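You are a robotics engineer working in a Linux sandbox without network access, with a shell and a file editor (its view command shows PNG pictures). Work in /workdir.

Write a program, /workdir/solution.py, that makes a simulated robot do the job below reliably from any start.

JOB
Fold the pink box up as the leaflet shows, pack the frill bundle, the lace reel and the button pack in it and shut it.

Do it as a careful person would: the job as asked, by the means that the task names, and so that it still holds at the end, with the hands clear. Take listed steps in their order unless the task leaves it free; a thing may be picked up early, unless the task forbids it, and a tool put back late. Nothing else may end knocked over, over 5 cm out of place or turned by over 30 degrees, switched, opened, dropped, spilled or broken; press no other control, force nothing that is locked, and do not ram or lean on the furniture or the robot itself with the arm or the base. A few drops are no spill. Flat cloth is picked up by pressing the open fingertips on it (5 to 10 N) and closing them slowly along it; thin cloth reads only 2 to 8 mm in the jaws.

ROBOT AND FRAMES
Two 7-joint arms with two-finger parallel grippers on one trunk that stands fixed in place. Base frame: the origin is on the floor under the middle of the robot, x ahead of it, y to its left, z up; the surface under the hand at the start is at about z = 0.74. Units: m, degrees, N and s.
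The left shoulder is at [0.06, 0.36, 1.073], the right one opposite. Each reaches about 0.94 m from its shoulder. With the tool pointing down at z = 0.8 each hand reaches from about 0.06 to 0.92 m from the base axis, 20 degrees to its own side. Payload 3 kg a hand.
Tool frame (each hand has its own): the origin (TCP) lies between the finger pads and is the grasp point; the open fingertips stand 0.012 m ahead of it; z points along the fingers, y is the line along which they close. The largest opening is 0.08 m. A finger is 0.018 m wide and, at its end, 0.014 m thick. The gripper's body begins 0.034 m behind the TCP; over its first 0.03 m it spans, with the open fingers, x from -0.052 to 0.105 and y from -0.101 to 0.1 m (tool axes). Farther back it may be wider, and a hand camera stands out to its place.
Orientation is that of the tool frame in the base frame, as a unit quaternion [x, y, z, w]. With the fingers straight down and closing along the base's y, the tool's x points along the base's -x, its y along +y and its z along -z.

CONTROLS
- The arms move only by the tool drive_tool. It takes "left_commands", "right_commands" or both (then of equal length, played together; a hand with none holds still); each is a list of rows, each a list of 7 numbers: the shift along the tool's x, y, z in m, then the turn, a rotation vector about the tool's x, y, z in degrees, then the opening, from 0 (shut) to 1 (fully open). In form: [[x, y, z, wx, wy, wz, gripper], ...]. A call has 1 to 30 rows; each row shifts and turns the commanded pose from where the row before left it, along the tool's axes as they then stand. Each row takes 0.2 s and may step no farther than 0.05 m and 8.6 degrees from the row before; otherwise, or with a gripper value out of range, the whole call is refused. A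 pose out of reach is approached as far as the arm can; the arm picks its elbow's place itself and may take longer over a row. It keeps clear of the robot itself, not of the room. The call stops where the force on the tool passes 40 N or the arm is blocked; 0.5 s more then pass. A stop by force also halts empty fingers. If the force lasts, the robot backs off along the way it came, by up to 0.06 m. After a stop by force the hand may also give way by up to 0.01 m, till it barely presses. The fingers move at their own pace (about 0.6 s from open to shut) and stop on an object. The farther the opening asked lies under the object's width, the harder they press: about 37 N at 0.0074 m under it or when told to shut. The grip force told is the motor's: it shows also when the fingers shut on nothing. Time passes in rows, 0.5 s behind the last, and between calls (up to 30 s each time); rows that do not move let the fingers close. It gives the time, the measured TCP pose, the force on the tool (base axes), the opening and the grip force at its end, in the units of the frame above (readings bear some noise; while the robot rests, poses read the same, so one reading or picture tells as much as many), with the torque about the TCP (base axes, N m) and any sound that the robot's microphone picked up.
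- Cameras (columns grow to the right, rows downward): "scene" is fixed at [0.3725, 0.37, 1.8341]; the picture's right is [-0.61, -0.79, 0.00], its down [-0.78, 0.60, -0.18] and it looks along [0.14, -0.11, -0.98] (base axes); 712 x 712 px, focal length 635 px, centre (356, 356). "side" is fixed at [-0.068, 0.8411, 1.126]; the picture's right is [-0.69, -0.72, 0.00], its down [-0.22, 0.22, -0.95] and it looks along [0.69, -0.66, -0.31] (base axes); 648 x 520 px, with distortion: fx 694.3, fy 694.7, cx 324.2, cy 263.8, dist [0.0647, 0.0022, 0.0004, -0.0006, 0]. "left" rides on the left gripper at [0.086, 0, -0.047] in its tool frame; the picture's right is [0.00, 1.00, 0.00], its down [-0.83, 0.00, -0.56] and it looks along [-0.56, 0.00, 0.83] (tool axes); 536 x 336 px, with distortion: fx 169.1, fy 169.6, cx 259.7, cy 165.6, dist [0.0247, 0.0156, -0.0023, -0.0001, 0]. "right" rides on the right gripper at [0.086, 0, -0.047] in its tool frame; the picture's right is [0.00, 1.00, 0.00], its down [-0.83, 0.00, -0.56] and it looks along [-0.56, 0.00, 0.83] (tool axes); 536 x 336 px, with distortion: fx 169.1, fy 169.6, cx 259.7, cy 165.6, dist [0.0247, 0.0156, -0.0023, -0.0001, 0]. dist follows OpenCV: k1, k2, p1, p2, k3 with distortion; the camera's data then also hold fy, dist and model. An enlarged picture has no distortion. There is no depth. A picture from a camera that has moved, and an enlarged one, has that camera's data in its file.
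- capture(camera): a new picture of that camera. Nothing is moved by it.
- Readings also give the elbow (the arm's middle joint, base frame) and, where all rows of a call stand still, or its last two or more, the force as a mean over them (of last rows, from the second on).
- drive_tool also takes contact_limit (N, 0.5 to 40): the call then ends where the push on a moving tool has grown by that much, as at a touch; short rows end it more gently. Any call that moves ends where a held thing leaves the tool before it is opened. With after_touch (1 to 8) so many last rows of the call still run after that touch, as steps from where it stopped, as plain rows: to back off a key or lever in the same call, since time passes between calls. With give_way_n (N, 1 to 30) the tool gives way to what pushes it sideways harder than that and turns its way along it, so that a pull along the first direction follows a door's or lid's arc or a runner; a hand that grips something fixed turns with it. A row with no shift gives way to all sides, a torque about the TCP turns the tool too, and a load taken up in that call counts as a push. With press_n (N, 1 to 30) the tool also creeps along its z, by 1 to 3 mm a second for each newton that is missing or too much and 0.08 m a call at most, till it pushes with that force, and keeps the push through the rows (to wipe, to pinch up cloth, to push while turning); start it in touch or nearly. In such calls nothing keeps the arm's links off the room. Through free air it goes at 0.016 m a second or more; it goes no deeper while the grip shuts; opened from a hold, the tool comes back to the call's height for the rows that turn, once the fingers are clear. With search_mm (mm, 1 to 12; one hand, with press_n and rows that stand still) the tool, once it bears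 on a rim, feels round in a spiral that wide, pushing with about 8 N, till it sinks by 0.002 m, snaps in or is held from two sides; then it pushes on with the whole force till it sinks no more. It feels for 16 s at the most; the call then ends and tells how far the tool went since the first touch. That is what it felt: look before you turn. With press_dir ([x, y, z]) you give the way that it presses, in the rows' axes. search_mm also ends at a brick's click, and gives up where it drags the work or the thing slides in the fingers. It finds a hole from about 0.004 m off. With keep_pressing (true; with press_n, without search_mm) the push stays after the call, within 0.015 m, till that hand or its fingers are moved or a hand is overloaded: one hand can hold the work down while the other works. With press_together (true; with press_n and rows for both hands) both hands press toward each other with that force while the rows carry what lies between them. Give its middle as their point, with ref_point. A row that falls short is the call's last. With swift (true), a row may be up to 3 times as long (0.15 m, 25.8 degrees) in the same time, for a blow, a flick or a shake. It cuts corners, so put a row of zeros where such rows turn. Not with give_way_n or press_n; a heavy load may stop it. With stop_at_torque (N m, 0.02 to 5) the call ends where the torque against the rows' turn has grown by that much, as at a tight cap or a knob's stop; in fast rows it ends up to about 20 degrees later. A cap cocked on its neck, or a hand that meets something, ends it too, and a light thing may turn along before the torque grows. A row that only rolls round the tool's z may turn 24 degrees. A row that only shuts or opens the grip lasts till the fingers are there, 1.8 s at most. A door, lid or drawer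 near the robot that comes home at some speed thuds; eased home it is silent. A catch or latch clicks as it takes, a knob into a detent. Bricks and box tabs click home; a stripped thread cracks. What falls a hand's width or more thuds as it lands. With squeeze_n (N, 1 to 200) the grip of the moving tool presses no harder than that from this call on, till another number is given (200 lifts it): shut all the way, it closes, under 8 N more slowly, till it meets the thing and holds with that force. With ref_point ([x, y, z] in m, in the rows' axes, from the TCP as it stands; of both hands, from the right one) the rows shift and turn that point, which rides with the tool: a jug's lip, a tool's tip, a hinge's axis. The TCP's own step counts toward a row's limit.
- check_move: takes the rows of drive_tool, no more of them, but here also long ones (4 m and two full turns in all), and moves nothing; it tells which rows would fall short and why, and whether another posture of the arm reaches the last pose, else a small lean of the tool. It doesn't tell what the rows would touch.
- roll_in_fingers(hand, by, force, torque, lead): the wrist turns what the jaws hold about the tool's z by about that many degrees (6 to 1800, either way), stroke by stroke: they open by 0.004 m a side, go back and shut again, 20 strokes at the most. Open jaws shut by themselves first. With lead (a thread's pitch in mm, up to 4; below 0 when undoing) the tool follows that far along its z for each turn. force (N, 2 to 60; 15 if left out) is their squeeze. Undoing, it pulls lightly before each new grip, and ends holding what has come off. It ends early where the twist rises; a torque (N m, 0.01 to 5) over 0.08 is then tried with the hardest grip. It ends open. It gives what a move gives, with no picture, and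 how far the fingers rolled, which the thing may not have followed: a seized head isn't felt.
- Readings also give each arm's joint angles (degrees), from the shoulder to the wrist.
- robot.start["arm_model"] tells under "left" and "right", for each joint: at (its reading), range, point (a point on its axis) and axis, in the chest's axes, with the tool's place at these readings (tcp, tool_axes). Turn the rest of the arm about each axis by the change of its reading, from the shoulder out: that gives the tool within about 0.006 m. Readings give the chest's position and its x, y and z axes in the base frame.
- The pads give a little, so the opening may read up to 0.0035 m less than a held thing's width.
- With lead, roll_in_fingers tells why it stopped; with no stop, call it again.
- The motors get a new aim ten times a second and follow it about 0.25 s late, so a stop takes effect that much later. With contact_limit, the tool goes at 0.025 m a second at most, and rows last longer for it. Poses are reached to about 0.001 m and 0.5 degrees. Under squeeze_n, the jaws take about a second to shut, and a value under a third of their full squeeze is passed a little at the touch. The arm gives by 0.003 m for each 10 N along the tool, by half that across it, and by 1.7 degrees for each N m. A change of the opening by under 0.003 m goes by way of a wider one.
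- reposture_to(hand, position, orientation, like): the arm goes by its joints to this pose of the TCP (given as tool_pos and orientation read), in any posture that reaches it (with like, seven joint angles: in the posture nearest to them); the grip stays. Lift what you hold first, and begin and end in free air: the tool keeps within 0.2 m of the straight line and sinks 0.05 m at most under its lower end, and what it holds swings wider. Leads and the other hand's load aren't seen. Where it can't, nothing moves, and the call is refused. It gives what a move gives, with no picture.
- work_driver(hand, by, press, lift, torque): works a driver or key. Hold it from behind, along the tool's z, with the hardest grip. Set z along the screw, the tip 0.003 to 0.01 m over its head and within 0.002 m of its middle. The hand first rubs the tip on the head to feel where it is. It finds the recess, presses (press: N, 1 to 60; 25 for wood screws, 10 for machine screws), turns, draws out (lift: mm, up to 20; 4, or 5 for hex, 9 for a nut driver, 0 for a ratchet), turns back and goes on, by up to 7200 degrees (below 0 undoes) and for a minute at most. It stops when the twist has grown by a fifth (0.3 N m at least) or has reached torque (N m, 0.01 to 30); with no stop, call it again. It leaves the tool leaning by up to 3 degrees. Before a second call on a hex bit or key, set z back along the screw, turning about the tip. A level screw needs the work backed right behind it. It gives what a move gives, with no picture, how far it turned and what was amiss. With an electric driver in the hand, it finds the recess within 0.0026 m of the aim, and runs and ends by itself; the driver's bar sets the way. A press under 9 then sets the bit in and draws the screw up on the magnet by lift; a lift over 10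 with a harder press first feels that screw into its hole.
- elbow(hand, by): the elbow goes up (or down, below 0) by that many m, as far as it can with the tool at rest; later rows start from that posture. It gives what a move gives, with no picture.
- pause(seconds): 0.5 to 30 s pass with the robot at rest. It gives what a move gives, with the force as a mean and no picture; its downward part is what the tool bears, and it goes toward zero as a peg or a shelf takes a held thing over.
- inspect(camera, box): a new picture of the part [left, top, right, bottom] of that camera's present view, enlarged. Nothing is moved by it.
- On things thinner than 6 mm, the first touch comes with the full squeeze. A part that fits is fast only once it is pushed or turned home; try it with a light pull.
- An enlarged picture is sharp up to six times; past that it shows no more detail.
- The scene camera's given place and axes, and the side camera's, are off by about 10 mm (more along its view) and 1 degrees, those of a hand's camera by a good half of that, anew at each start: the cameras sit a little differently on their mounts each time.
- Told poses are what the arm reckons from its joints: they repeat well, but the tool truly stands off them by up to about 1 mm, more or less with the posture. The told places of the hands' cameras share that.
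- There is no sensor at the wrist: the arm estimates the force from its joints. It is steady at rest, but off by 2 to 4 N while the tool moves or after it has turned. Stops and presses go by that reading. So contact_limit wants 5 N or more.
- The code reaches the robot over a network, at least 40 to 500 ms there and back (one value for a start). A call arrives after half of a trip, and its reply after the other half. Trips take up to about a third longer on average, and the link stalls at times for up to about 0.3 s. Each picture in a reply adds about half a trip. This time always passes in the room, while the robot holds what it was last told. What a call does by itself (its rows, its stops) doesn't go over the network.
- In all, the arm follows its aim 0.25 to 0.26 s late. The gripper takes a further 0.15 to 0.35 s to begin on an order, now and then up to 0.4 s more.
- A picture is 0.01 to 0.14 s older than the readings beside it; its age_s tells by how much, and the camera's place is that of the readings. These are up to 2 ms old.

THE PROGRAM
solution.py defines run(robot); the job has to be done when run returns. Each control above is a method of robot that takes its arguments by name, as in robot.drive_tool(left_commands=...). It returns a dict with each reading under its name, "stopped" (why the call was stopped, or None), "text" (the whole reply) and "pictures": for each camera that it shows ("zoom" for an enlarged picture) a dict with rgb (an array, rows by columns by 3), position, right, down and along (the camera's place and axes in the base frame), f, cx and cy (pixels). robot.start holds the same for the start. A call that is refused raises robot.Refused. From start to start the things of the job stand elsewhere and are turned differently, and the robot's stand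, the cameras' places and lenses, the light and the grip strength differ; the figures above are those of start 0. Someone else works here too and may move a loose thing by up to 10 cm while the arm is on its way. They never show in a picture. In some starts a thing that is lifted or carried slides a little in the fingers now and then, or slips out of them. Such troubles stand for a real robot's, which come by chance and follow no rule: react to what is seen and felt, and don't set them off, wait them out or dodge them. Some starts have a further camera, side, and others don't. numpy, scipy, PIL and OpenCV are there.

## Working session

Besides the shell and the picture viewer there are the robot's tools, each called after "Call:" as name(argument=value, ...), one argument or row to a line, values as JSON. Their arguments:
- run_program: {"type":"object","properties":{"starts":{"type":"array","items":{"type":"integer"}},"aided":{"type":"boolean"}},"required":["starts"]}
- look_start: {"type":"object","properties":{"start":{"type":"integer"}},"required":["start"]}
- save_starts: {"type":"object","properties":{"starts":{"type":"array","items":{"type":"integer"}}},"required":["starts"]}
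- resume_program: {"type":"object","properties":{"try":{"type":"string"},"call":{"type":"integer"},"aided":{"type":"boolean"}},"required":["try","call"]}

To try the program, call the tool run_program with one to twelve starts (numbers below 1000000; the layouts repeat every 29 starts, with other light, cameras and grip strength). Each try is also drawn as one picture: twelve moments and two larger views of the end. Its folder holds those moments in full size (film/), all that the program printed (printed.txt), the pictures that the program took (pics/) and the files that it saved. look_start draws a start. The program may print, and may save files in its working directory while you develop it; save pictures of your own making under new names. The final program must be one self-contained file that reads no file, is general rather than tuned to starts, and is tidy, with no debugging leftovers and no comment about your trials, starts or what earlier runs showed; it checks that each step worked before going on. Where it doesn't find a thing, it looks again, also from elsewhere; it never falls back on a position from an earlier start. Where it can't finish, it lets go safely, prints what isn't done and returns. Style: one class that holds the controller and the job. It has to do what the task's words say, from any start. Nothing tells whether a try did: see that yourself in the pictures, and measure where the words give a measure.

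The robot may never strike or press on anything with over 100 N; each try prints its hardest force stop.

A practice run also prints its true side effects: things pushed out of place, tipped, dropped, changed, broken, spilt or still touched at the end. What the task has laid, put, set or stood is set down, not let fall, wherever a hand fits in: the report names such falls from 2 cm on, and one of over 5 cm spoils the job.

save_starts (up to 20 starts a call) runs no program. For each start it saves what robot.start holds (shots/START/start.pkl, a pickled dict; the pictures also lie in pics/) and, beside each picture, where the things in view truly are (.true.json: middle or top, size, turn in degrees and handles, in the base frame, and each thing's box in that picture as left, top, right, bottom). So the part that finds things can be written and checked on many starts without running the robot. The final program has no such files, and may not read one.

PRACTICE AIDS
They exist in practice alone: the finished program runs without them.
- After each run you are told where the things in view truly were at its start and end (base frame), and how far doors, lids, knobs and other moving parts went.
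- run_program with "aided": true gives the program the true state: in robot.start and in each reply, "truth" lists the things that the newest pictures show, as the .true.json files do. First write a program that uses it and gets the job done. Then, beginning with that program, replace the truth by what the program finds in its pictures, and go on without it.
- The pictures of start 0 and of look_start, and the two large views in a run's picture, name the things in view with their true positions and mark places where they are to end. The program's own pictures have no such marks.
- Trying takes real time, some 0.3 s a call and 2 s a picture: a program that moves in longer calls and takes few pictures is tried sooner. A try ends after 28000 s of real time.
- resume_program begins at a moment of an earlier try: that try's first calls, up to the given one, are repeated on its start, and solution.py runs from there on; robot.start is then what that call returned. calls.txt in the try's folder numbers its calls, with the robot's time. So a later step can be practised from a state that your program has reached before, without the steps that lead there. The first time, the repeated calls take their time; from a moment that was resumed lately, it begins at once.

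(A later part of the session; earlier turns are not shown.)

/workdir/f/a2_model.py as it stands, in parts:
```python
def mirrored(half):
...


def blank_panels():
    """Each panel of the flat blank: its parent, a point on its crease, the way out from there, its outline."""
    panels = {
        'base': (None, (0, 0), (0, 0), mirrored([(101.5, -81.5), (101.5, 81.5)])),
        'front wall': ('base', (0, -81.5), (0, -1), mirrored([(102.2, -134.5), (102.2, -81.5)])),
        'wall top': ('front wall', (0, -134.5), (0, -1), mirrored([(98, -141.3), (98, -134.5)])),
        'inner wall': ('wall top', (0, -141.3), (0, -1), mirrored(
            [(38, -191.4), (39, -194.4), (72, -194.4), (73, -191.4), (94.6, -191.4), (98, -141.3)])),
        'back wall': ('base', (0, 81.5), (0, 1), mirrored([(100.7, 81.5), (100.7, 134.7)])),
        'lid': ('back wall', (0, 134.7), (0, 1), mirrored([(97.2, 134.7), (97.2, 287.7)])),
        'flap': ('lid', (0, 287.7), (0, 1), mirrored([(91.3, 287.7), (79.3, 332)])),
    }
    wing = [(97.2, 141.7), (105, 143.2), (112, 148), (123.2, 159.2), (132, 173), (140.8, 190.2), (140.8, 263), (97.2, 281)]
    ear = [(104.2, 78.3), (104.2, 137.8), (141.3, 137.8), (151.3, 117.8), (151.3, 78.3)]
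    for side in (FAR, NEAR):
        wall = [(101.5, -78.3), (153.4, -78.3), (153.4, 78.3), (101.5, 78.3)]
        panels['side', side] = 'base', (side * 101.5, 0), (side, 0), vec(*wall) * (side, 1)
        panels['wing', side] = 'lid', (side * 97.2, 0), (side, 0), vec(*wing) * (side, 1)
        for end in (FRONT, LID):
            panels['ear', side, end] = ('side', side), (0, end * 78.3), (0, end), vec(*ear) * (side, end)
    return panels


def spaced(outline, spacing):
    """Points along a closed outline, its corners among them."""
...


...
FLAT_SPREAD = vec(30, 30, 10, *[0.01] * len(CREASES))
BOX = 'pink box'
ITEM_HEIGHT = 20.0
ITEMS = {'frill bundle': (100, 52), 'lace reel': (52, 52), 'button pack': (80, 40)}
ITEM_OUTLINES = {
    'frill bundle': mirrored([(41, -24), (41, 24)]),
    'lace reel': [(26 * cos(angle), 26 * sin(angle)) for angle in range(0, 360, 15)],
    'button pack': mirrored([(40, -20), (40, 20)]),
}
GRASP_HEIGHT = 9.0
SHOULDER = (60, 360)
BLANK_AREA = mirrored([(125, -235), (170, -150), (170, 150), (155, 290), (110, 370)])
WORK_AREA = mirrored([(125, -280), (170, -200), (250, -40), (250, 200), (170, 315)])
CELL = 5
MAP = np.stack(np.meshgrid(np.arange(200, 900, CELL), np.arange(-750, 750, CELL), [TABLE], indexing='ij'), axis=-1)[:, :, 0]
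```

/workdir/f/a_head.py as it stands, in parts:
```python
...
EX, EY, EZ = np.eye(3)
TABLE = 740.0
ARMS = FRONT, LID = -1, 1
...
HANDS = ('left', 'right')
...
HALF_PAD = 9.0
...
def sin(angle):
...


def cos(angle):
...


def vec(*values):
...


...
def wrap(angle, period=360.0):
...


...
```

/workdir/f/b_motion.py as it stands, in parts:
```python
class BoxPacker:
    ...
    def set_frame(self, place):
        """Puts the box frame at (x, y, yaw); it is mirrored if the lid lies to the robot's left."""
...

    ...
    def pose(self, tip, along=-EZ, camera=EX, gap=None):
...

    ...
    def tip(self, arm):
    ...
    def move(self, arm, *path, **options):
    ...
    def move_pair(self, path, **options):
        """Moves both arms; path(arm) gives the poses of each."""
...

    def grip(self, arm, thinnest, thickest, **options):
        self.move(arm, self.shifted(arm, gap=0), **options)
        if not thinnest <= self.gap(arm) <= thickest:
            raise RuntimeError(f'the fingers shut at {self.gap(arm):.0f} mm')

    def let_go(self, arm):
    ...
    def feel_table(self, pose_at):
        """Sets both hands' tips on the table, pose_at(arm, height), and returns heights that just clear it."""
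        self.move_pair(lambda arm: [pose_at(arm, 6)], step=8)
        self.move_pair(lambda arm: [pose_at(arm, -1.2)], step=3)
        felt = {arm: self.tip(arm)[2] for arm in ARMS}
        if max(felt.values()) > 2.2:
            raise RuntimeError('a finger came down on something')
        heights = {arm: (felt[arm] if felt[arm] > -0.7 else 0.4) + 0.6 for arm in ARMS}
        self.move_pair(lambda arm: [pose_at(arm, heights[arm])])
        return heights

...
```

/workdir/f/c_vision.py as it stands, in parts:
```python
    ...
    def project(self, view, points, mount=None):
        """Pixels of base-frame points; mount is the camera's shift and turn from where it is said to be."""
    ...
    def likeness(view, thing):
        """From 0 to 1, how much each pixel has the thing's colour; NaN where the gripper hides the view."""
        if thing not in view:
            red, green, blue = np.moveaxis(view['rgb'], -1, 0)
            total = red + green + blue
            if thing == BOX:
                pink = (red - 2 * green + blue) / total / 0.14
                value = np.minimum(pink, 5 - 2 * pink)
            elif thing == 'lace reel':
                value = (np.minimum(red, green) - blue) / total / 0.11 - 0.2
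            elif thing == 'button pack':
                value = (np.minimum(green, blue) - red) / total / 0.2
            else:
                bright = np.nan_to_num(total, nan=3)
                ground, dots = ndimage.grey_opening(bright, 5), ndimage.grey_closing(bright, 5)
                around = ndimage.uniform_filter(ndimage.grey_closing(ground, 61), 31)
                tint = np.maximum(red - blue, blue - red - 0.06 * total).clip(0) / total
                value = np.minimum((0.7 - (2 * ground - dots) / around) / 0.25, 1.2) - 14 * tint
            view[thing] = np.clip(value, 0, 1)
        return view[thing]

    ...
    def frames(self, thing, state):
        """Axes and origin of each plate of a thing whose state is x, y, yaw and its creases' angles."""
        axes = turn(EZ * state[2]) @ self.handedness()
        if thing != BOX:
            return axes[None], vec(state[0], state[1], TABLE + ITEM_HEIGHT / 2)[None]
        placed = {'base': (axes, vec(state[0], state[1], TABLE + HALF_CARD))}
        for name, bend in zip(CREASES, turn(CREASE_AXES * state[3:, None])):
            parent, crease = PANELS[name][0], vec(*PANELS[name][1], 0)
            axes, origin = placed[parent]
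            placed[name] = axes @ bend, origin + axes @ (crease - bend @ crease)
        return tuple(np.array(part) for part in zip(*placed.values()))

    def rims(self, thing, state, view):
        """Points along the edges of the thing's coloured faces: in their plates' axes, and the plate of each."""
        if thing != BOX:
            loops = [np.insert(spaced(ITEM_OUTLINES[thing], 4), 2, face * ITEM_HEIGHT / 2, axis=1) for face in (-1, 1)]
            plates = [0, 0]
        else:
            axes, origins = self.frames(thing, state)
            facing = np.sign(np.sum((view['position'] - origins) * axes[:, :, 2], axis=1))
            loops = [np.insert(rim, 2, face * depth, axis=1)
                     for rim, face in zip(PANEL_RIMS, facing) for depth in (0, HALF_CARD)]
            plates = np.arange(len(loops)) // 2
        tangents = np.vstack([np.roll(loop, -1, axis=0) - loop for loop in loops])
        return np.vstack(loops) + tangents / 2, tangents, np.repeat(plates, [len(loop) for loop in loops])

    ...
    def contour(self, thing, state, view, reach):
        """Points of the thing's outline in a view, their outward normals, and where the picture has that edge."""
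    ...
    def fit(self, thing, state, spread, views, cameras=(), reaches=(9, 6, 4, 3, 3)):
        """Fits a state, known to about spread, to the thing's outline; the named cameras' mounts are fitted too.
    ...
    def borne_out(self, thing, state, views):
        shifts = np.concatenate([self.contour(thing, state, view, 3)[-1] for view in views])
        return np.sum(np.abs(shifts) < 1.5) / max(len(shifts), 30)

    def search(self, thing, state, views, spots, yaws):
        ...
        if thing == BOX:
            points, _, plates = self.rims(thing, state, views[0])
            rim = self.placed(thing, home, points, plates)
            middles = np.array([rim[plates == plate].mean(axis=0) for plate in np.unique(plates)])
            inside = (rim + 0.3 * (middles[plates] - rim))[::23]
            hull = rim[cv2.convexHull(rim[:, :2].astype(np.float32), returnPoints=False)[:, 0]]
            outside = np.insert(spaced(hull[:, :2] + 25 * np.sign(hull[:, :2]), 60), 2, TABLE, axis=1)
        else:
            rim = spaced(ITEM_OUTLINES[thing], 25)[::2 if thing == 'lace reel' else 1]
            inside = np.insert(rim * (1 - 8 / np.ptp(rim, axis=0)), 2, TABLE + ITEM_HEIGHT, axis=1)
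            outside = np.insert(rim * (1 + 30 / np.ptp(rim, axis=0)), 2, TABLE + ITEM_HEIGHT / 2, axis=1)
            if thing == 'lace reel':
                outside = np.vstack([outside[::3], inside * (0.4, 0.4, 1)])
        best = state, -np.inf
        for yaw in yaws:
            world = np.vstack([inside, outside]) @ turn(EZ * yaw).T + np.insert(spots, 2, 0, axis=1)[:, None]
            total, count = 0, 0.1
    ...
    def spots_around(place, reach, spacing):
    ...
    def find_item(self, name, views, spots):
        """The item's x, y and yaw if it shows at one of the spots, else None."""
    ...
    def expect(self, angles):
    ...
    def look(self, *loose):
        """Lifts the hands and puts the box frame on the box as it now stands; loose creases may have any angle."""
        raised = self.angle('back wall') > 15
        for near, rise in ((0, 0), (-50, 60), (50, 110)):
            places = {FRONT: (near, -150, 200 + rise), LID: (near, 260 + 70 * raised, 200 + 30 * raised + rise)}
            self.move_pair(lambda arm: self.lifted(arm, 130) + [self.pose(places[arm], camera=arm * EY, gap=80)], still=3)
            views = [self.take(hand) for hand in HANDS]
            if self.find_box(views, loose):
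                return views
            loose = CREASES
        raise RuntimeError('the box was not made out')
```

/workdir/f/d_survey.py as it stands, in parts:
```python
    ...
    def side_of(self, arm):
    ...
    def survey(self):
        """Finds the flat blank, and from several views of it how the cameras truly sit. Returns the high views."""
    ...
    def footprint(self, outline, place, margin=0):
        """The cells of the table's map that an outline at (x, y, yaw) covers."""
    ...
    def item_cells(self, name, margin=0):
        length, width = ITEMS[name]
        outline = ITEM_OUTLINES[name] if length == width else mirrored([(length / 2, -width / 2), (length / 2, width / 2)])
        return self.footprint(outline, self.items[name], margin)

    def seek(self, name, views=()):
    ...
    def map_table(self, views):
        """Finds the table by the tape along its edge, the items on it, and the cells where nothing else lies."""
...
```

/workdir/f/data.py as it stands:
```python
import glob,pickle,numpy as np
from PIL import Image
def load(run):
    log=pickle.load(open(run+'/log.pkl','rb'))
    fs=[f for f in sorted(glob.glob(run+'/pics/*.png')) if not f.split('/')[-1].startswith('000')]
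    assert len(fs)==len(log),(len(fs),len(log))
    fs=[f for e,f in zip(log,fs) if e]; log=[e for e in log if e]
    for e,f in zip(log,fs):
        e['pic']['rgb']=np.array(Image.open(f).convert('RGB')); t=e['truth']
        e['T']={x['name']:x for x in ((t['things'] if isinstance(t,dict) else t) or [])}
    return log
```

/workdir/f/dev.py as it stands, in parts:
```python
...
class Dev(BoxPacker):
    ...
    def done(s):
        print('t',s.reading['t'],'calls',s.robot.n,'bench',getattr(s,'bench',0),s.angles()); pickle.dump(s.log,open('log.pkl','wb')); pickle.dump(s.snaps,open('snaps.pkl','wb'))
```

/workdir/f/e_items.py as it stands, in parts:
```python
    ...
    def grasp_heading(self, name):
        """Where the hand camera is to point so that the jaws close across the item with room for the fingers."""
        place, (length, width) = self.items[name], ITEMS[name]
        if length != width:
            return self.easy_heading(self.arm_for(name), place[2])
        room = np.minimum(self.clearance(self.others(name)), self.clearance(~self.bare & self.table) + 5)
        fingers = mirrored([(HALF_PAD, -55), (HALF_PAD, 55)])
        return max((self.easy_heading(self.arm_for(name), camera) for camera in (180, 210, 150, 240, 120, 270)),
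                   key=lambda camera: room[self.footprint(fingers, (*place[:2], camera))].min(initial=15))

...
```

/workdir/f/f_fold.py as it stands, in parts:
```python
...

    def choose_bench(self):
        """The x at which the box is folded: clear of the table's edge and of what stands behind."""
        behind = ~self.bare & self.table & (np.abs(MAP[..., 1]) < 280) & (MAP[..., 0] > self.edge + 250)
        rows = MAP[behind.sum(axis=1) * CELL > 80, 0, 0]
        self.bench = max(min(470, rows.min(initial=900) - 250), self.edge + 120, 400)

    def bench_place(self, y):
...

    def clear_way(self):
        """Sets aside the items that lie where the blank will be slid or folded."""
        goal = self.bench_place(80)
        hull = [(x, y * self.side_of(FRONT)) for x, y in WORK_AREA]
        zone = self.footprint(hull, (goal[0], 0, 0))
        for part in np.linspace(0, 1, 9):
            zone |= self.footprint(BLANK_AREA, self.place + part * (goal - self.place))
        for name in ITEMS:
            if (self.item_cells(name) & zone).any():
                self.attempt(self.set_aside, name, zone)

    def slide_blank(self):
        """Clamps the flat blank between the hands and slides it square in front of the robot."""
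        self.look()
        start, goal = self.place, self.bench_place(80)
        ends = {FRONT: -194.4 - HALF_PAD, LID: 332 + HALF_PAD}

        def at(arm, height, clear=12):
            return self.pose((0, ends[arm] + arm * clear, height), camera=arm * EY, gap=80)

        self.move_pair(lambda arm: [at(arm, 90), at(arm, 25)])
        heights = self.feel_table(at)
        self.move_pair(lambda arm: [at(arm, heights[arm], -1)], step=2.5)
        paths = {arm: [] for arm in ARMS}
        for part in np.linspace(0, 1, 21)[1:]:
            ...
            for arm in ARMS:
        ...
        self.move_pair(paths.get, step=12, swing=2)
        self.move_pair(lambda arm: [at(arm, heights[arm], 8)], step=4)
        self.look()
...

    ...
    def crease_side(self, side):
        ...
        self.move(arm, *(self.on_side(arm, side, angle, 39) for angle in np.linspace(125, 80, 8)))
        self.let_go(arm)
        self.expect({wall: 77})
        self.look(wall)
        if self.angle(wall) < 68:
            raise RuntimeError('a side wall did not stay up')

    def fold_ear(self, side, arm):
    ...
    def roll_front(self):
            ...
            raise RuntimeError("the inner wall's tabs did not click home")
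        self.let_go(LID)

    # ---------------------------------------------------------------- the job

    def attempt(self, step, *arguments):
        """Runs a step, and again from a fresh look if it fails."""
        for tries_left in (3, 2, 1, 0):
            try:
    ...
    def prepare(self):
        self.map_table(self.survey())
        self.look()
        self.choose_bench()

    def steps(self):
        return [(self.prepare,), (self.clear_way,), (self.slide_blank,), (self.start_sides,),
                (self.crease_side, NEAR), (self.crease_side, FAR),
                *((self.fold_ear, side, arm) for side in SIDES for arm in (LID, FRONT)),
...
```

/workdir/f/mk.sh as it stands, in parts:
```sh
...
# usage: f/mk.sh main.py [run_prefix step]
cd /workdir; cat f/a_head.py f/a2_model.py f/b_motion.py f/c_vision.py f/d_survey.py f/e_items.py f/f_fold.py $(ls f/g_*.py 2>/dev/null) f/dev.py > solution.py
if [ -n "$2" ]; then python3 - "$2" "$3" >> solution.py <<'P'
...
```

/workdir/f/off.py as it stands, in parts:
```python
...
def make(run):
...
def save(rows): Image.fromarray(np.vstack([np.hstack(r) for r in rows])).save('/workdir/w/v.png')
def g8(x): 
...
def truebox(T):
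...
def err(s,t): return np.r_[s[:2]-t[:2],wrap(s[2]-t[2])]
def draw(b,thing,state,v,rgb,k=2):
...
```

Call:
resume_program(
  try="035_start0",
  call=55,
  aided=true,
)

```text
start 0: the program ran to its end; ended at 136 s after 14 calls; force stops 0; side effects: box inner is still touched; box flap is still touched; picture: runs/036_start0/film.png
truly, at the start (base frame, m): pink box middle [0.589, 0.255, 0.741], turned 166.0 degrees; frill bundle middle [0.509, 0.54, 0.75], turned -177.0 degrees; pink box inside top [0.589, 0.253, 0.743], turned 166.0 degrees; lace reel middle [0.628, -0.276, 0.75], turned -14.0 degrees; button pack middle [0.641, -0.136, 0.75], turned -23.0 degrees; pink box right side middle [0.465, 0.287, 0.741], turned to 0.0 degrees (shut 90.0, open 0.0); pink box right front ear middle [0.492, 0.391, 0.741], turned to -0.0 degrees (shut 90.0, open 0.0); pink box right back ear middle [0.439, 0.182, 0.741], turned to 0.0 degrees (shut 90.0, open 0.0); pink box lid flap middle [0.513, -0.045, 0.741], turned to 0.0 degrees (shut 90.0, open 0.0); pink box front wall middle [0.616, 0.36, 0.741], turned to -0.0 degrees (shut 90.0, open 0.0); pink box lid middle [0.537, 0.05, 0.741], turned to 0.0 degrees (shut 90.0, open 0.0); pink box wall top middle [0.623, 0.389, 0.741], turned to -0.0 degrees (shut 90.0, open 0.0); pink box back wall middle [0.563, 0.15, 0.741], turned to -0.0 degrees (shut 90.0, open 0.0); pink box right lid wing middle [0.423, 0.076, 0.741], turned to 0.0 degrees (shut 90.0, open 0.0); pink box inner wall middle [0.63, 0.417, 0.741], turned to -0.0 degrees (shut 90.0, open 0.0); pink box left lid wing middle [0.65, 0.018, 0.741], turned to 0.0 degrees (shut 90.0, open 0.0)
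truly, at the end (base frame, m): pink box middle [0.59, 0.255, 0.742], turned 166.0 degrees; frill bundle middle [0.514, 0.56, 0.75], turned -179.0 degrees; pink box inside top [0.589, 0.253, 0.743], turned 166.0 degrees; lace reel middle [0.558, -0.33, 0.75], turned -14.0 degrees; button pack middle [0.47, -0.343, 0.75], turned 91.0 degrees; pink box lid flap middle [0.513, -0.045, 0.741], turned to -0.0 degrees (shut 90.0, open 0.0); pink box inner wall middle [0.631, 0.417, 0.742], turned to 0.0 degrees (shut 90.0, open 0.0); pink box wall top middle [0.624, 0.389, 0.742], turned to 0.0 degrees (shut 90.0, open 0.0); pink box front wall middle [0.616, 0.36, 0.742], turned to 0.3 degrees (shut 90.0, open 0.0); pink box lid middle [0.537, 0.05, 0.742], turned to 0.0 degrees (shut 90.0, open 0.0); pink box left front ear middle [0.74, 0.327, 0.742], turned to -0.0 degrees (shut 90.0, open 0.0); pink box right front ear middle [0.492, 0.391, 0.742], turned to -0.0 degrees (shut 90.0, open 0.0); pink box left lid wing middle [0.65, 0.018, 0.741], turned to 0.0 degrees (shut 90.0, open 0.0); pink box right lid wing middle [0.423, 0.076, 0.742], turned to 0.0 degrees (shut 90.0, open 0.0); pink scarf middle [0.795, 0.608, 0.758], its own corners [[0.834, 0.583, 0.741], [0.895, 0.69, 0.741], [0.7, 0.701, 0.741], [0.666, 0.541, 0.741]], 37% lying open; pink box back wall middle [0.563, 0.15, 0.742], turned to 0.0 degrees (shut 90.0, open 0.0)
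truly, parts that move: pink box right side turns from 90 (shut) to 0 (open) degrees: 0 at the start, 0 to 0 on the way, 0 at the end; pink box right front ear turns from 90 (shut) to 0 (open) degrees: -0 at the start, -0 to -0 on the way, -0 at the end; pink box right back ear turns from 90 (shut) to 0 (open) degrees: 0 at the start, 0 to 0 on the way, 0 at the end; pink box lid flap turns from 90 (shut) to 0 (open) degrees: 0 at the start, 0 to 0 on the way, -0 at the end; pink box front wall turns from 90 (shut) to 0 (open) degrees: -0 at the start, -0 to 0.3 on the way, 0.3 at the end; pink box lid turns from 90 (shut) to 0 (open) degrees: 0 at the start, 0 to 0 on the way, 0 at the end; pink box wall top turns from 90 (shut) to 0 (open) degrees: -0 at the start, -0 to -0 on the way, 0 at the end; pink box back wall turns from 90 (shut) to 0 (open) degrees: -0 at the start, -0 to -0 on the way, 0 at the end
  1: F(0,-150,200) F(2,0,-1) g80.0 L(-2,259,198) F(-1,2,-1) g79.6  |1,-0 y0 t0
  look 0.96 e[ 1.  -0.6 -0.3]  
  4: F(0,-216,25) F(1,-2,-1) g80.0 L(-1,352,24) F(0,1,1) g79.6  |1,-0 y0 t0
  5: F(0,-215,6) F(1,-1,-1) g80.0 L(-1,352,5) F(-2,1,1) g79.6  |1,-0 y0 t0
  6: F(0,-216,0) F(4,1,1) g80.0 L(-1,353,0) F(-3,2,7) g79.5  |1,-0 y0 t0
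  7: F(0,-216,0) F(3,0,-2) g80.0 L(-1,352,1) F(-1,1,2) g79.6  |1,-0 y0 t0
{-1: np.float64(0.8000479891064515), 1: np.float64(0.9999999999999771)}
  8: F(0,-212,1) F(1,1,-2) g80.0 L(-1,348,0) F(-1,3,1) g79.6  |1,-0 y0 t0
[   0.2 -211.8    0.8] [ -1.4 348.3   0.3] [13.1, 33.4, 15.6, 128.8, -24.8, 20.7, -25.6]
  9: F(0,-209,1) F(1,1,-3) g80.0 L(-2,345,0) F(-2,3,0) g79.6  |1,-0 y0 t0
[  -0.3 -209.2    0.8] [ -2.1 345.1   0.3] [13.3, 33.7, 15.7, 128.3, -24.8, 21.0, -25.5]
  10: F(0,-207,1) F(0,1,-3) g80.0 L(-1,344,1) F(-2,2,0) g79.6  |1,-0 y0 t0
[  -0.4 -206.7    0.7] [ -1.4 344.1   0.5] [13.5, 33.7, 15.7, 128.2, -24.8, 21.1, -25.4]
  11: F(0,-206,1) F(0,1,-3) g80.0 L(-1,343,0) F(-1,2,0) g79.6  |1,-0 y0 t0
[   0.  -205.9    0.9] [ -1.5 342.8   0.4] [13.5, 33.8, 15.7, 128.0, -24.7, 21.2, -25.4]
  12: F(0,-205,1) F(0,1,-2) g80.0 L(-1,342,0) F(-2,2,0) g79.6  |1,-0 y0 t0
[   0.4 -204.9    1. ] [ -1.  341.6   0.2] [13.6, 33.9, 15.7, 127.9, -24.7, 21.3, -25.3]
  13: F(0,-204,1) F(-1,-2,-1) g80.0 L(-1,341,0) F(-1,4,-0) g79.6  |0,-1 y-0 t0
[  -0.2 -204.4    0.9] [ -1.2 341.4   0.2] [13.6, 33.9, 15.8, 127.7, -24.7, 21.4, -25.4]
  14: F(0,-204,1) F(-1,-4,-1) g80.0 L(-1,341,0) F(-1,8,2) g79.6  |0,-1 y-0 t0
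[  -0.2 -204.5    1.3] [ -1.1 341.2   0.2] [13.7, 33.9, 15.8, 127.7, -24.7, 21.6, -25.4]
```

```bash
cd /workdir && python3 - <<'E'
p='f/a2_model.py'; s=open(p).read()
old=s[s.index("    panels = {"):s.index("    return panels")]
new='''    panels = {
        'base': (None, (0, 0), (0, 0), mirrored([(101.5, -81.5), (101.5, 81.5)])),
        'front wall': ('base', (0, -81.5), (0, -1), mirrored([(103, -134.5), (103, -81.5)])),
        'wall top': ('front wall', (0, -134.5), (0, -1), mirrored([(99, -141.3), (99, -134.5)])),
        'inner wall': ('wall top', (0, -141.3), (0, -1), mirrored(
            [(38, -194), (39, -197), (72.5, -197), (73.5, -194), (95.7, -194), (99, -141.3)])),
        'back wall': ('base', (0, 81.5), (0, 1), mirrored([(101.2, 81.5), (101.2, 134.7)])),
        'lid': ('back wall', (0, 134.7), (0, 1), mirrored([(98, 134.7), (98, 287.7)])),
        'flap': ('lid', (0, 287.7), (0, 1), mirrored([(92.6, 287.7), (80.6, 332)])),
    }
    wing = [(97.2, 141), (106.7, 142.7), (113.7, 147.5), (125, 158.7), (133.7, 172.5), (142.5, 189.7), (142.5, 262.5), (97.2, 281)]
    wall = [(101.5, -79.6), (154.7, -79.6), (154.7, 77), (101.5, 77)]
    ear = [(105, 78.3), (105, 138.5), (142.9, 138.5), (152.9, 118.5), (152.9, 78.3)]
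    for side in (FAR, NEAR):
        panels['side', side] = 'base', (side * 101.5, 0), (side, 0), vec(*wall) * (side, 1)
        panels['wing', side] = 'lid', (side * 97.2, 0), (side, 0), vec(*wing) * (side, 1)
        for end in (FRONT, LID):
            panels['ear', side, end] = ('side', side), (0, end * 78.3), (0, end), vec(*ear) * (side, end) - (0, 1.3)
'''
s=s.replace(old,new)
old=s[s.index("ITEM_OUTLINES = {"):s.index("GRASP_HEIGHT")]
new='''RING = [(26 * cos(angle), 26 * sin(angle)) for angle in range(0, 360, 15)]
ITEM_RIMS = {
    'frill bundle': {10: oblong(82, 52), 20: oblong(80, 44)},
    'lace reel': {0: RING, 20: RING},
    'button pack': {0: oblong(80, 40), 20: oblong(80, 40)},
}
'''
s=s.replace(old,new)
s=s.replace("def blank_panels","def oblong(length, width):\n    return mirrored([(length / 2, -width / 2), (length / 2, width / 2)])\n\n\ndef blank_panels")
open(p,'w').write(s)
p='f/c_vision.py'; s=open(p).read()
s=s.replace("return axes[None], vec(state[0], state[1], TABLE + ITEM_HEIGHT / 2)[None]","return axes[None], vec(state[0], state[1], TABLE)[None]")
s=s.replace("""            loops = [np.insert(spaced(ITEM_OUTLINES[thing], 4), 2, face * ITEM_HEIGHT / 2, axis=1) for face in (-1, 1)]
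            plates = [0, 0]
""","""            loops = [np.insert(spaced(rim, 4), 2, height, axis=1) for height, rim in ITEM_RIMS[thing].items()]
            plates = [0] * len(loops)
""")
s=s.replace("rim = spaced(ITEM_OUTLINES[thing], 25)","rim = spaced(ITEM_RIMS[thing][ITEM_HEIGHT], 25)")
s=s.replace("""        shifts = np.concatenate([self.contour(thing, state, view, 3)[-1] for view in views])
        return np.sum(np.abs(shifts) < 1.5)""","""        shifts = np.concatenate([self.contour(thing, state, view, 4)[-1] for view in views])
        return np.sum(np.abs(shifts) < 2)""")
open(p,'w').write(s)
p='f/d_survey.py'; s=open(p).read()
s=s.replace("""        length, width = ITEMS[name]
        outline = ITEM_OUTLINES[name] if length == width else mirrored([(length / 2, -width / 2), (length / 2, width / 2)])
        return self.footprint(outline, self.items[name], margin)
""","""        return self.footprint(RING if name == 'lace reel' else oblong(*ITEMS[name]), self.items[name], margin)
""")
open(p,'w').write(s)
p='f/e_items.py'; s=open(p).read()
s=s.replace("fingers = mirrored([(HALF_PAD, -55), (HALF_PAD, 55)])","fingers = oblong(2 * HALF_PAD, 110)")
open(p,'w').write(s)
E
cat > f/t10.py <<'E'
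exec(open('/workdir/f/off.py').read())
from scipy.optimize import minimize
S=[]; ims=[]
for run in sorted(glob.glob('runs/035*')+glob.glob('runs/034*')):
    b,L,view,T=make(run); V=[view(e) for e in L]; t=truebox(L[2]['T']); close=V[3:11 if '035' in run else 7]; b.hand=L[10]['hand']
    st,_=b.fit(BOX,np.r_[t,np.zeros(14)],FLAT_SPREAD,close,HANDS,(9,6,4,3,3,3))
    print(run[-7:],err(st,t),np.round([b.borne_out(BOX,st,[v])*100 for v in close]).astype(int),b.mounts['left'][:3],b.mounts['right'][:3])
    for e,v in zip(L,V):
        for n in e.get('sought',[]):
            if e['tag']=='prepare': continue
            tt=vec(*e['T'][n]['centre'][:2],0)*1000; tt[2]=e['T'][n]['yaw']; S.append((b,n,tt,v,e))
            f=b.find_item(n,[v],b.spots_around(tt,30,5)); x=v['axes'][0]; y=np.cross(x,EZ)
            print('  ',n[:5],v['position'][2].round()-740,vec((f-tt)[:2]@y[:2],(f-tt)[:2]@x[:2],wrap((f-tt)[2],180)*(n!='lace reel')) if f is not None else None,round(b.score,2),end=';')
            if n[0]=='f':
                im=draw(b,n,tt,v,e['pic']['rgb']); c=(b.project(v,vec(*tt[:2],750))*2).astype(int); y0=np.clip(c[1]-140,0,672-260); x0=np.clip(c[0]-110,0,1072-220)
                lk=cv2.resize(g8(b.likeness(v,n)),None,fx=2,fy=2); ims.append(np.vstack([im[y0:y0+260,x0:x0+220],lk[y0:y0+260,x0:x0+220]]))
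    print()
save([ims[:8]])
E
python3 f/t10.py
```

```text
start28 [-1.5 -2.7  0. ] [99 97 98 96] [-3.  -1.9 -6.6] [-7.9  6.8 13.6]
   frill 188.0 [-5.1 -1.  -0.3] 0.85;   frill 109.0 [-6.8 -0.2 -0.5] 0.62;   lace  190.0 [-0.5  0.   0. ] 0.82;   lace  110.0 [-0.6  0.2  0. ] 0.64;   butto 190.0 [-0.6 -0.6  0.3] 0.83;   butto 109.0 [-2.3 -0.9  0.6] 0.53;
_start0 [ 1.4 -1.  -0.3] [98 99 96 99 94 99 91 99] [-0.2  2.7 -2.3] [ 4.8  2.9 -2.6]
   frill 189.0 [0.  5.4 2.3] 0.85;   frill 108.0 [-1.6  1.2 -0. ] 0.62;   lace  189.0 [1.5 0.2 0. ] 0.78;   lace  109.0 [2.3 0.2 0. ] 0.68;   butto 189.0 [ 0.8  0.1 -0.2] 0.72;   butto 109.0 [-0.4 -0.2 -0.5] 0.61;
start15 [ 0.5 -0.2 -0.3] [ 99  99  99  98  94  94 100  97] [-4.4  0.6  2.4] [-0.2 -4.6 -0.3]
   frill 189.0 [-0.7  4.7 -2.1] 0.9;   frill 108.0 [-1.6  1.7 -0.4] 0.83;
start20 [-0.6  0.1  0.1] [ 97 100  96  98  98  75  87  97] [-4.9 -2.   8.9] [ 2.7  0.8 -8.8]
   frill 189.0 [-2.4 -1.4  1. ] 0.9;   frill 109.0 [-2.9 -2.1 -2.6] 0.79;   butto 189.0 [1.1 0.6 0.3] 0.84;   butto 109.0 [-0.8  0.8  0.4] 0.6;
_start9 [ 0.9 -0.1 -0.5] [98 96 97 93 98 97 85 99] [-1.3  4.6  6.3] [0.3 5.9 1.8]
```

View /workdir/w/v.png

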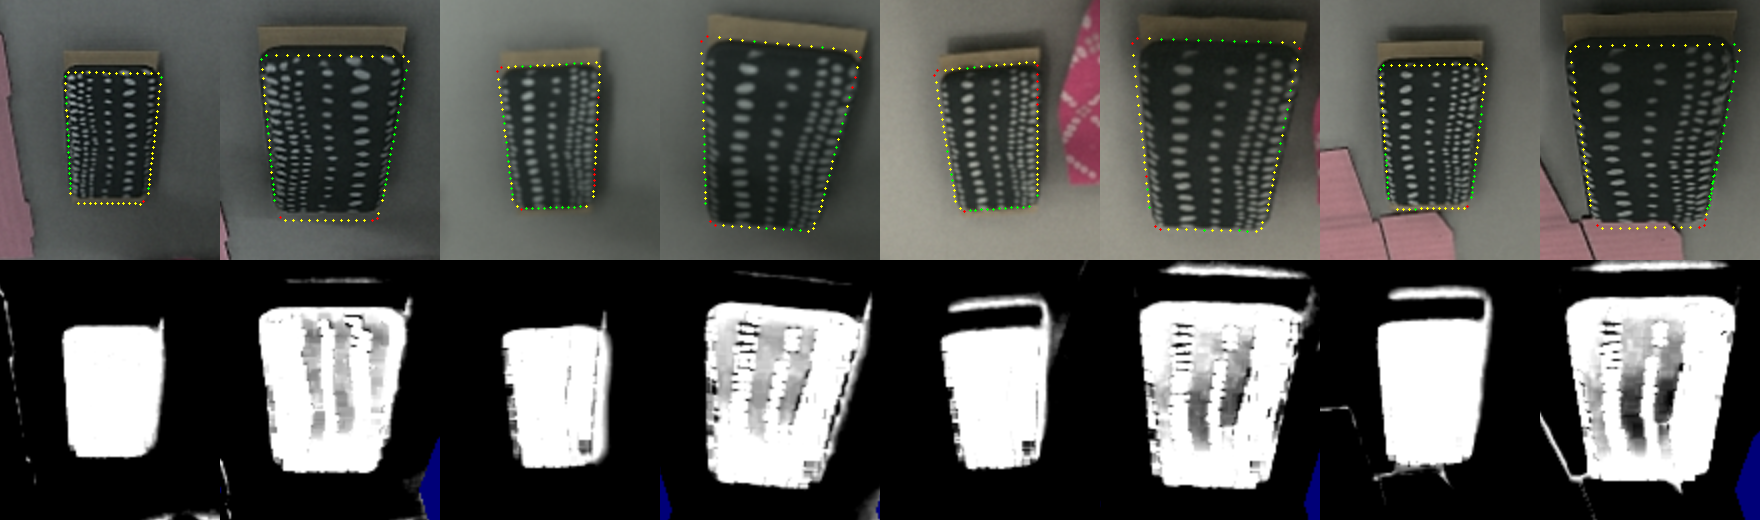

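```bash
cd /workdir && python3 - <<'E'
p='f/a2_model.py'; s=open(p).read()
s=s.replace("{10: oblong(82, 52), 20: oblong(80, 44)}","{10: oblong(84, 52), 20: oblong(76, 44)}")
s=s.replace("WORK_AREA = mirrored([(125, -280), (170, -200), (250, -40), (250, 200), (170, 315)])","WORK_AREA = mirrored([(150, -300), (210, -230), (250, -40), (250, 200), (190, 315)])")
open(p,'w').write(s)
p='f/c_vision.py'; s=open(p).read()
s=s.replace("ndimage.grey_closing(ground, 61), 31)","ndimage.grey_closing(ground, 111), 31)").replace("(0.7 - (2 * ground - dots) / around) / 0.25","(0.66 - (2 * ground - dots) / around) / 0.25")
s=s.replace("FRONT: (near, -150, 200 + rise)","FRONT: (near, -190, 200 + rise)")
open(p,'w').write(s)
p='f/b_motion.py'; s=open(p).read()
s=s.replace("""    def grip(self""","""    def carry(self, arms, goal, lift=0):
        \"\"\"Takes the box, held by the given arms, and its frame to the goal (x, y, yaw).\"\"\"
        start, origin, axes = self.place, self.origin, self.axes
        paths = {arm: [] for arm in ARMS}
        for part, height in [(part, lift) for part in np.linspace(0, 1, 9)] + [(1, 0)]:
            self.set_frame(start + part * (goal - start))
            spin = self.axes @ axes.T
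            for arm in arms:
                position, tool = self.aim[self.hand[arm]]
                paths[arm].append((self.origin + spin @ (position - origin) + height * EZ, spin @ tool, None))
        self.box[:3] = goal
        self.move_pair(paths.get, step=14, swing=2)

    def grip(self""")
s=s.replace("""        self.move_pair(lambda arm: [pose_at(arm, heights[arm])])
        return heights""","""        self.move_pair(lambda arm: [pose_at(arm, heights[arm])], still=1)
        return {arm: heights[arm] + np.clip(heights[arm] - self.tip(arm)[2], 0, 0.6) for arm in ARMS}""")
open(p,'w').write(s)
p='f/f_fold.py'; s=open(p).read()
old=s[s.index("    def choose_bench"):s.index("    def clear_way")]
new='''    def plan_places(self):
        """Where the box is to lie for each part of the work: clear of the table's edge and of what stands behind."""
        behind = ~self.bare & self.table & (np.abs(MAP[..., 1]) < 280) & (MAP[..., 0] > self.edge + 250)
        limit = MAP[behind.sum(axis=1) * CELL > 80, 0, 0].min(initial=900)
        first, later = (max(min(470, limit - room), self.edge + 120, 400) for room in (250, 200))
        side, yaw = self.side_of(FRONT), self.place[2] - wrap(self.place[2], 180)
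        self.places = {'sides': vec(first, 80 * side, yaw), 'ears': vec(later, 40 * side, yaw),
                       'lid': vec(later, (180 - 0.8 * max(later - 470, 0)) * side, yaw)}

'''
s=s.replace(old,new)
s=s.replace("""        goal = self.bench_place(80)
        hull = [(x, y * self.side_of(FRONT)) for x, y in WORK_AREA]
        zone = self.footprint(hull, (goal[0], 0, 0))
""","""        goal = self.places['sides']
        zone = self.footprint(vec(*WORK_AREA) * (1, self.side_of(FRONT)), (goal[0], 0, 0))
""")
old=s[s.index("        start, goal = self.place, self.bench_place(80)"):s.index("        self.move_pair(lambda arm: [at(arm, heights[arm], 8)]")]
new='''        goal, ends = self.places['sides'], {FRONT: -196.3 - HALF_PAD, LID: 331.5 + HALF_PAD}

        def at(arm, height, clear=12):
            return self.pose((0, ends[arm] + arm * clear, height), camera=arm * EY, gap=80)

        self.move_pair(lambda arm: [at(arm, 90), at(arm, 25)])
        heights = self.feel_table(at)
        self.move_pair(lambda arm: [at(arm, heights[arm], clear) for clear in (9, 6, 4, 3, 2, 1, 0, -1)], still=1)
        self.carry(ARMS, goal)
'''
s=s.replace(old,new)
s=s.replace("""        self.let_go(arm)
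        self.expect({wall: 77})
""","""        self.expect({wall: 77})
        if side == FAR:
            self.carry([arm], self.places['ears'], 2)
        self.let_go(arm)
""")
s=s.replace("""        self.let_go(LID)

""","""        self.let_go(LID)
        self.move(LID, self.pose((0, 260, 200), camera=EY))
        self.carry([FRONT], self.places['lid'], 2)
        self.let_go(FRONT)
        self.look()

""")
s=s.replace("self.choose_bench()","self.plan_places()").replace("(self.crease_side, NEAR), (self.crease_side, FAR)","(self.crease_side, FAR), (self.crease_side, NEAR)")
s=s.replace("""        self.map_table(self.survey())
        self.look()
""","""        self.map_table(self.survey())
""")
open(p,'w').write(s)
p='f/dev.py'; s=open(p).read()
s=s.replace("getattr(s,'bench',0)","[p[0] for p in getattr(s,'places',{}).values()]")
open(p,'w').write(s)
E
f/mk.sh f/m1.py
```

```text
(no output)
```

Call:
run_program(
  starts=[9,20],
  aided=true,
)

```text
start 9: the program ran to its end; ended at 375 s after 170 calls; force stops 1, the hardest at 41 N; side effects: box inner is still touched; box right side is still touched; picture: runs/037_start9/film.png
truly, at the start (base frame, m): pink box middle [0.565, 0.156, 0.741], turned 149.0 degrees; frill bundle middle [0.526, 0.456, 0.75], turned -107.0 degrees; pink box inside top [0.564, 0.155, 0.743], turned 149.0 degrees; lace reel middle [0.509, -0.227, 0.75], turned 30.0 degrees; button pack middle [0.643, -0.34, 0.75], turned -81.0 degrees; pink box right front ear middle [0.512, 0.315, 0.741], turned to -0.0 degrees (shut 90.0, open 0.0); pink box right side middle [0.456, 0.223, 0.741], turned to 0.0 degrees (shut 90.0, open 0.0); pink box front wall middle [0.621, 0.249, 0.741], turned to -0.0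 degrees (shut 90.0, open 0.0); pink box wall top middle [0.637, 0.274, 0.741], turned to -0.0 degrees (shut 90.0, open 0.0); pink box inner wall middle [0.652, 0.299, 0.741], turned to -0.0 degrees (shut 90.0, open 0.0); pink box left lid wing middle [0.554, -0.088, 0.741], turned to 0.0 degrees (shut 90.0, open 0.0); pink box right back ear middle [0.4, 0.131, 0.741], turned to 0.0 degrees (shut 90.0, open 0.0); pink box lid flap middle [0.404, -0.108, 0.741], turned to 0.0 degrees (shut 90.0, open 0.0); pink box lid middle [0.455, -0.024, 0.741], turned to -0.0 degrees (shut 90.0, open 0.0); pink box back wall middle [0.509, 0.064, 0.741], turned to -0.0 degrees (shut 90.0, open 0.0); pink box left back ear middle [0.618, -0.002, 0.741], turned to 0.0 degrees (shut 90.0, open 0.0)
truly, at the end (base frame, m): pink box middle [0.529, 0.037, 0.741], turned 178.0 degrees; frill bundle middle [0.527, 0.465, 0.75], turned -179.0 degrees; pink box inside top [0.529, 0.035, 0.743], turned 178.0 degrees; lace reel middle [0.509, -0.341, 0.75], turned 22.0 degrees; button pack middle [0.605, -0.353, 0.75], turned -90.0 degrees; pink box wall top middle [0.532, 0.117, 0.798], turned to 22.6 degrees (shut 90.0, open 0.0); pink box inner wall middle [0.531, 0.091, 0.793], turned to 84.9 degrees (shut 90.0, open 0.0); pink box front wall middle [0.532, 0.118, 0.768], turned to 90.5 degrees (shut 90.0, open 0.0); pink box right back ear middle [0.453, -0.042, 0.768], turned to 82.5 degrees (shut 90.0, open 0.0); pink box right side middle [0.428, 0.041, 0.768], turned to 89.5 degrees (shut 90.0, open 0.0); pink box left front ear middle [0.609, 0.111, 0.772], turned to 92.3 degrees (shut 90.0, open 0.0); pink box right front ear middle [0.46, 0.118, 0.768], turned to 90.0 degrees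 (shut 90.0, open 0.0); pink box left side middle [0.635, 0.033, 0.768], turned to 80.9 degrees (shut 90.0, open 0.0); pink box back wall middle [0.525, -0.071, 0.741], turned to 0.0 degrees (shut 90.0, open 0.0); pink box left back ear middle [0.603, -0.047, 0.772], turned to 83.6 degrees (shut 90.0, open 0.0); pink box right lid wing middle [0.403, -0.173, 0.742], turned to 0.2 degrees (shut 90.0, open 0.0)
truly, parts that move: pink box right front ear turns from 90 (shut) to 0 (open) degrees: -0 at the start, -0 to 145 on the way, 90 at the end; pink box right side turns from 90 (shut) to 0 (open) degrees: 0 at the start, -1 to 131.3 on the way, 89.5 at the end; pink box front wall turns from 90 (shut) to 0 (open) degrees: -0 at the start, -0 to 90.5 on the way, 90.5 at the end; pink box wall top turns from 90 (shut) to 0 (open) degrees: -0 at the start, -0 to 27.3 on the way, 22.6 at the end; pink box inner wall turns from 90 (shut) to 0 (open) degrees: -0 at the start, -0 to 84.9 on the way, 84.9 at the end; pink box left lid wing turns from 90 (shut) to 0 (open) degrees: 0 at the start, 0 to 0.2 on the way, 0.2 at the end; pink box right back ear turns from 90 (shut) to 0 (open) degrees: 0 at the start, 0 to 143.3 on the way, 82.5 at the end; pink box lid flap turns from 90 (shut) to 0 (open) degrees: 0 at the start, 0 to 0 on the way, 0 at the end
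0 prepar;   frill z368 0.86 e[3.  1.3 1.2]
1 clear_;   frill z189 0.85 e[ 2.5  2.5 -0.5]
  frill z108 0.68 e[ 2.2  2.5 -1. ]
  lace  none 0.05
2 slide_;   look 0.98 e[ 1.7 -0.7 -0.3]  
3 start_;   look 0.97 e[ 2.  -0.6 -0.3] sF=46/44 sN=43/44 
4 crease;   look 0.98 e[ 1.7 -0.6 -0. ] sF=81/78 
5 crease;   look 0.98 e[ 1.8 -0.4 -0.3] sN=79/78 
6 fold_e;   look 0.99 e[ 2.4 -1.  -0.2] eFb=83/84 
7 fold_e;   look 0.98 e[ 2.1 -0.9 -0.4] eFf=82/83 
8 fold_e;   look 0.98 e[ 2.5 -0.3 -0.3] eNb=83/83 
9 fold_e;   look 0.98 e[ 2.2 -0.8 -0.1] eNf=91/84 
10 roll_f;   STOP 170: F(-24,-65,53) F(2,-1,6) g37.5 L(100,46,37) F(-2,2,-1) g2.7 fw=90 wt=22 iw=85 sF=81 eFf=92 eFb=84 sN=90 eNf=90 eNb=82 |-2,2 y-1 t0
    []
FAILED stopped in row 13 (left hand): the force on the tool passed its limit at 41 N (the readings are from after the stop); the commanded pose is now the measured one
t 374.3 calls 170 bench [np.float64(515.0), np.float64(515.0), np.float64(515.0)] fw=90 wt=22 iw=85 sF=81 eFf=92 eFb=84 sN=90 eNf=90 eNb=82 |-2,2 y-1 t0

start 20: the program ran to its end; ended at 283 s after 150 calls; force stops 0; side effects: box right side is still touched; box right front ear is still touched; picture: runs/037_start20/film.png
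truly, at the start (base frame, m): pink box middle [0.426, 0.13, 0.741], turned -160.0 degrees; frill bundle middle [0.494, 0.364, 0.75], turned 103.0 degrees; pink box inside top [0.427, 0.129, 0.743], turned -160.0 degrees; lace reel middle [0.596, -0.277, 0.75], turned -36.0 degrees; button pack middle [0.466, -0.29, 0.75], turned 88.0 degrees; pink box lid flap middle [0.533, -0.16, 0.741], turned to 0.0 degrees (shut 90.0, open 0.0); pink box lid middle [0.499, -0.068, 0.741], turned to 0.0 degrees (shut 90.0, open 0.0); box leaflet middle [0.744, 0.097, 0.873], turned -86.0 degrees; pink box left front ear middle [0.509, 0.276, 0.741], turned to -0.0 degrees (shut 90.0, open 0.0); pink box left side middle [0.546, 0.175, 0.741], turned to 0.0 degrees (shut 90.0, open 0.0); pink box right lid wing middle [0.39, -0.112, 0.741], turned to 0.0 degrees (shut 90.0, open 0.0); pink box left lid wing middle [0.61, -0.03, 0.741], turned to 0.0 degrees (shut 90.0, open 0.0); pink box back wall middle [0.463, 0.029, 0.741], turned to -0.0 degrees (shut 90.0, open 0.0); pink box left back ear middle [0.583, 0.074, 0.741], turned to 0.0 degrees (shut 90.0, open 0.0); pink box right back ear middle [0.343, -0.015, 0.741], turned to 0.0 degrees (shut 90.0, open 0.0); pink scarf middle [0.695, 0.508, 0.758], its own corners [[0.734, 0.483, 0.741], [0.795, 0.59, 0.741], [0.6, 0.601, 0.741], [0.566, 0.441, 0.741]], 37% lying open
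truly, at the end (base frame, m): pink box middle [0.42, 0.039, 0.742], turned -179.0 degrees; frill bundle middle [0.44, 0.462, 0.75], turned 90.0 degrees; pink box inside top [0.42, 0.038, 0.743], turned -179.0 degrees; lace reel middle [0.67, -0.237, 0.75], turned -66.0 degrees; button pack middle [0.456, -0.336, 0.75], turned 0.0 degrees; pink box right front ear middle [0.341, 0.103, 0.77], turned to 116.9 degrees (shut 90.0, open 0.0); pink box right back ear middle [0.347, -0.044, 0.771], turned to 83.5 degrees (shut 90.0, open 0.0); pink box right side middle [0.316, 0.037, 0.768], turned to 84.8 degrees (shut 90.0, open 0.0); pink box front wall middle [0.418, 0.147, 0.742], turned to 0.1 degrees (shut 90.0, open 0.0); pink box wall top middle [0.418, 0.177, 0.742], turned to -0.0 degrees (shut 90.0, open 0.0); pink box inner wall middle [0.417, 0.207, 0.742], turned to -0.0 degrees (shut 90.0, open 0.0); pink box back wall middle [0.422, -0.069, 0.742], turned to -0.2 degrees (shut 90.0, open 0.0); pink box left front ear middle [0.497, 0.123, 0.774], turned to 82.9 degrees (shut 90.0, open 0.0); pink box right lid wing middle [0.307, -0.178, 0.742], turned to 0.2 degrees (shut 90.0, open 0.0); pink box left back ear middle [0.5, -0.041, 0.774], turned to 83.2 degrees (shut 90.0, open 0.0); pink box left side middle [0.527, 0.041, 0.768], turned to 77.9 degrees (shut 90.0, open 0.0)
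truly, parts that move: pink box lid flap turns from 90 (shut) to 0 (open) degrees: 0 at the start, 0 to 0 on the way, -0 at the end; pink box lid turns from 90 (shut) to 0 (open) degrees: 0 at the start, 0 to 0.1 on the way, 0 at the end; pink box left front ear turns from 90 (shut) to 0 (open) degrees: -0 at the start, -0 to 144.2 on the way, 82.9 at the end; pink box left side turns from 90 (shut) to 0 (open) degrees: 0 at the start, 0 to 131.7 on the way, 77.9 at the end; pink box right lid wing turns from 90 (shut) to 0 (open) degrees: 0 at the start, 0 to 0.2 on the way, 0.2 at the end; pink box left lid wing turns from 90 (shut) to 0 (open) degrees: 0 at the start, 0 to 0.2 on the way, 0.2 at the end; pink box back wall turns from 90 (shut) to 0 (open) degrees: -0 at the start, -0.2 to 0.1 on the way, -0.2 at the end; pink box left back ear turns from 90 (shut) to 0 (open) degrees: 0 at the start, 0 to 145.3 on the way, 83.2 at the end
0 prepar;   frill z368 0.75 e[-4.3  1.3  0.7]
1 clear_;   frill z109 0.80 e[-4.3 12.7  2.5]
  frill z109 0.81 e[-2.5  2.1  0.6]
2 slide_; 3 start_; 4 crease; 5 crease; 6 fold_e; 7 fold_e; 8 fold_e;   look 0.99 e[-1.5 -0.7  0. ] eNb=83/84 
9 fold_e;   STOP 150: F(63,-74,35) F(-1,0,1) g0.0 L(104,54,39) F(2,-1,0) g2.4 sF=78 eFf=83 eFb=83 sN=85 eNf=117 eNb=84 |-1,0 y-0 t0
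    []
FAILED stopped in row 14 (left hand): the arm was blocked (arm near the other arm); the commanded pose is now the measured one
t 283.4 calls 150 bench [np.float64(400.0), np.float64(425.0), np.float64(425.0)] sF=78 eFf=83 eFb=83 sN=85 eNf=117 eNb=84 |-1,0 y-0 t0
```

```bash
cd /workdir && python3 - <<'E'
from PIL import Image
import glob
a=Image.open('runs/037_start20/film.png'); b=Image.open('runs/037_start9/film.png')
M=Image.new('RGB',(1280,800)); M.paste(a.crop((0,600,1280,1000)),(0,0)); M.paste(b.crop((0,600,1280,1000)),(0,400)); M.save('w/v.png')
import pickle
L=pickle.load(open('runs/037_start20/log.pkl','rb')); last=None
for e in L[-12:]:
    if not e or e['reading']['t']==last: continue
    R=e['reading']; last=R['t']; f=lambda v,k=1:','.join('%.0f'%(x*k) for x in v)
    print(' ',e['tag'][:6],*[f"{h[0]} e({f(R[h+'_elbow'],1000)}) j({f(R[h+'_joint angles'])})" for h in('left','right')])
E
```

```text
  start_ l e(-10,288,1384) j(-17,-28,36,162,23,44,-92) r e(79,-421,1393) j(60,-20,-34,156,-17,42,-50)
  crease l e(24,294,1391) j(-17,-21,39,156,20,42,-85) r e(78,-425,1392) j(57,-20,-38,155,-18,42,-56)
  crease l e(21,294,1390) j(-17,-22,39,156,20,42,-84) r e(69,-404,1396) j(46,-18,-27,156,-12,41,-61)
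  fold_e l e(22,294,1390) j(-17,-21,39,156,20,42,-84) r e(67,-397,1397) j(42,-17,-22,156,-10,41,-62)
  fold_e l e(4,255,1377) j(-29,-27,52,156,31,46,-92) r e(67,-400,1397) j(44,-17,-24,156,-10,41,-62)
  fold_e l e(-3,233,1367) j(-34,-31,58,156,36,48,-96) r e(52,-363,1399) j(21,-16,-0,156,0,40,-70)
```

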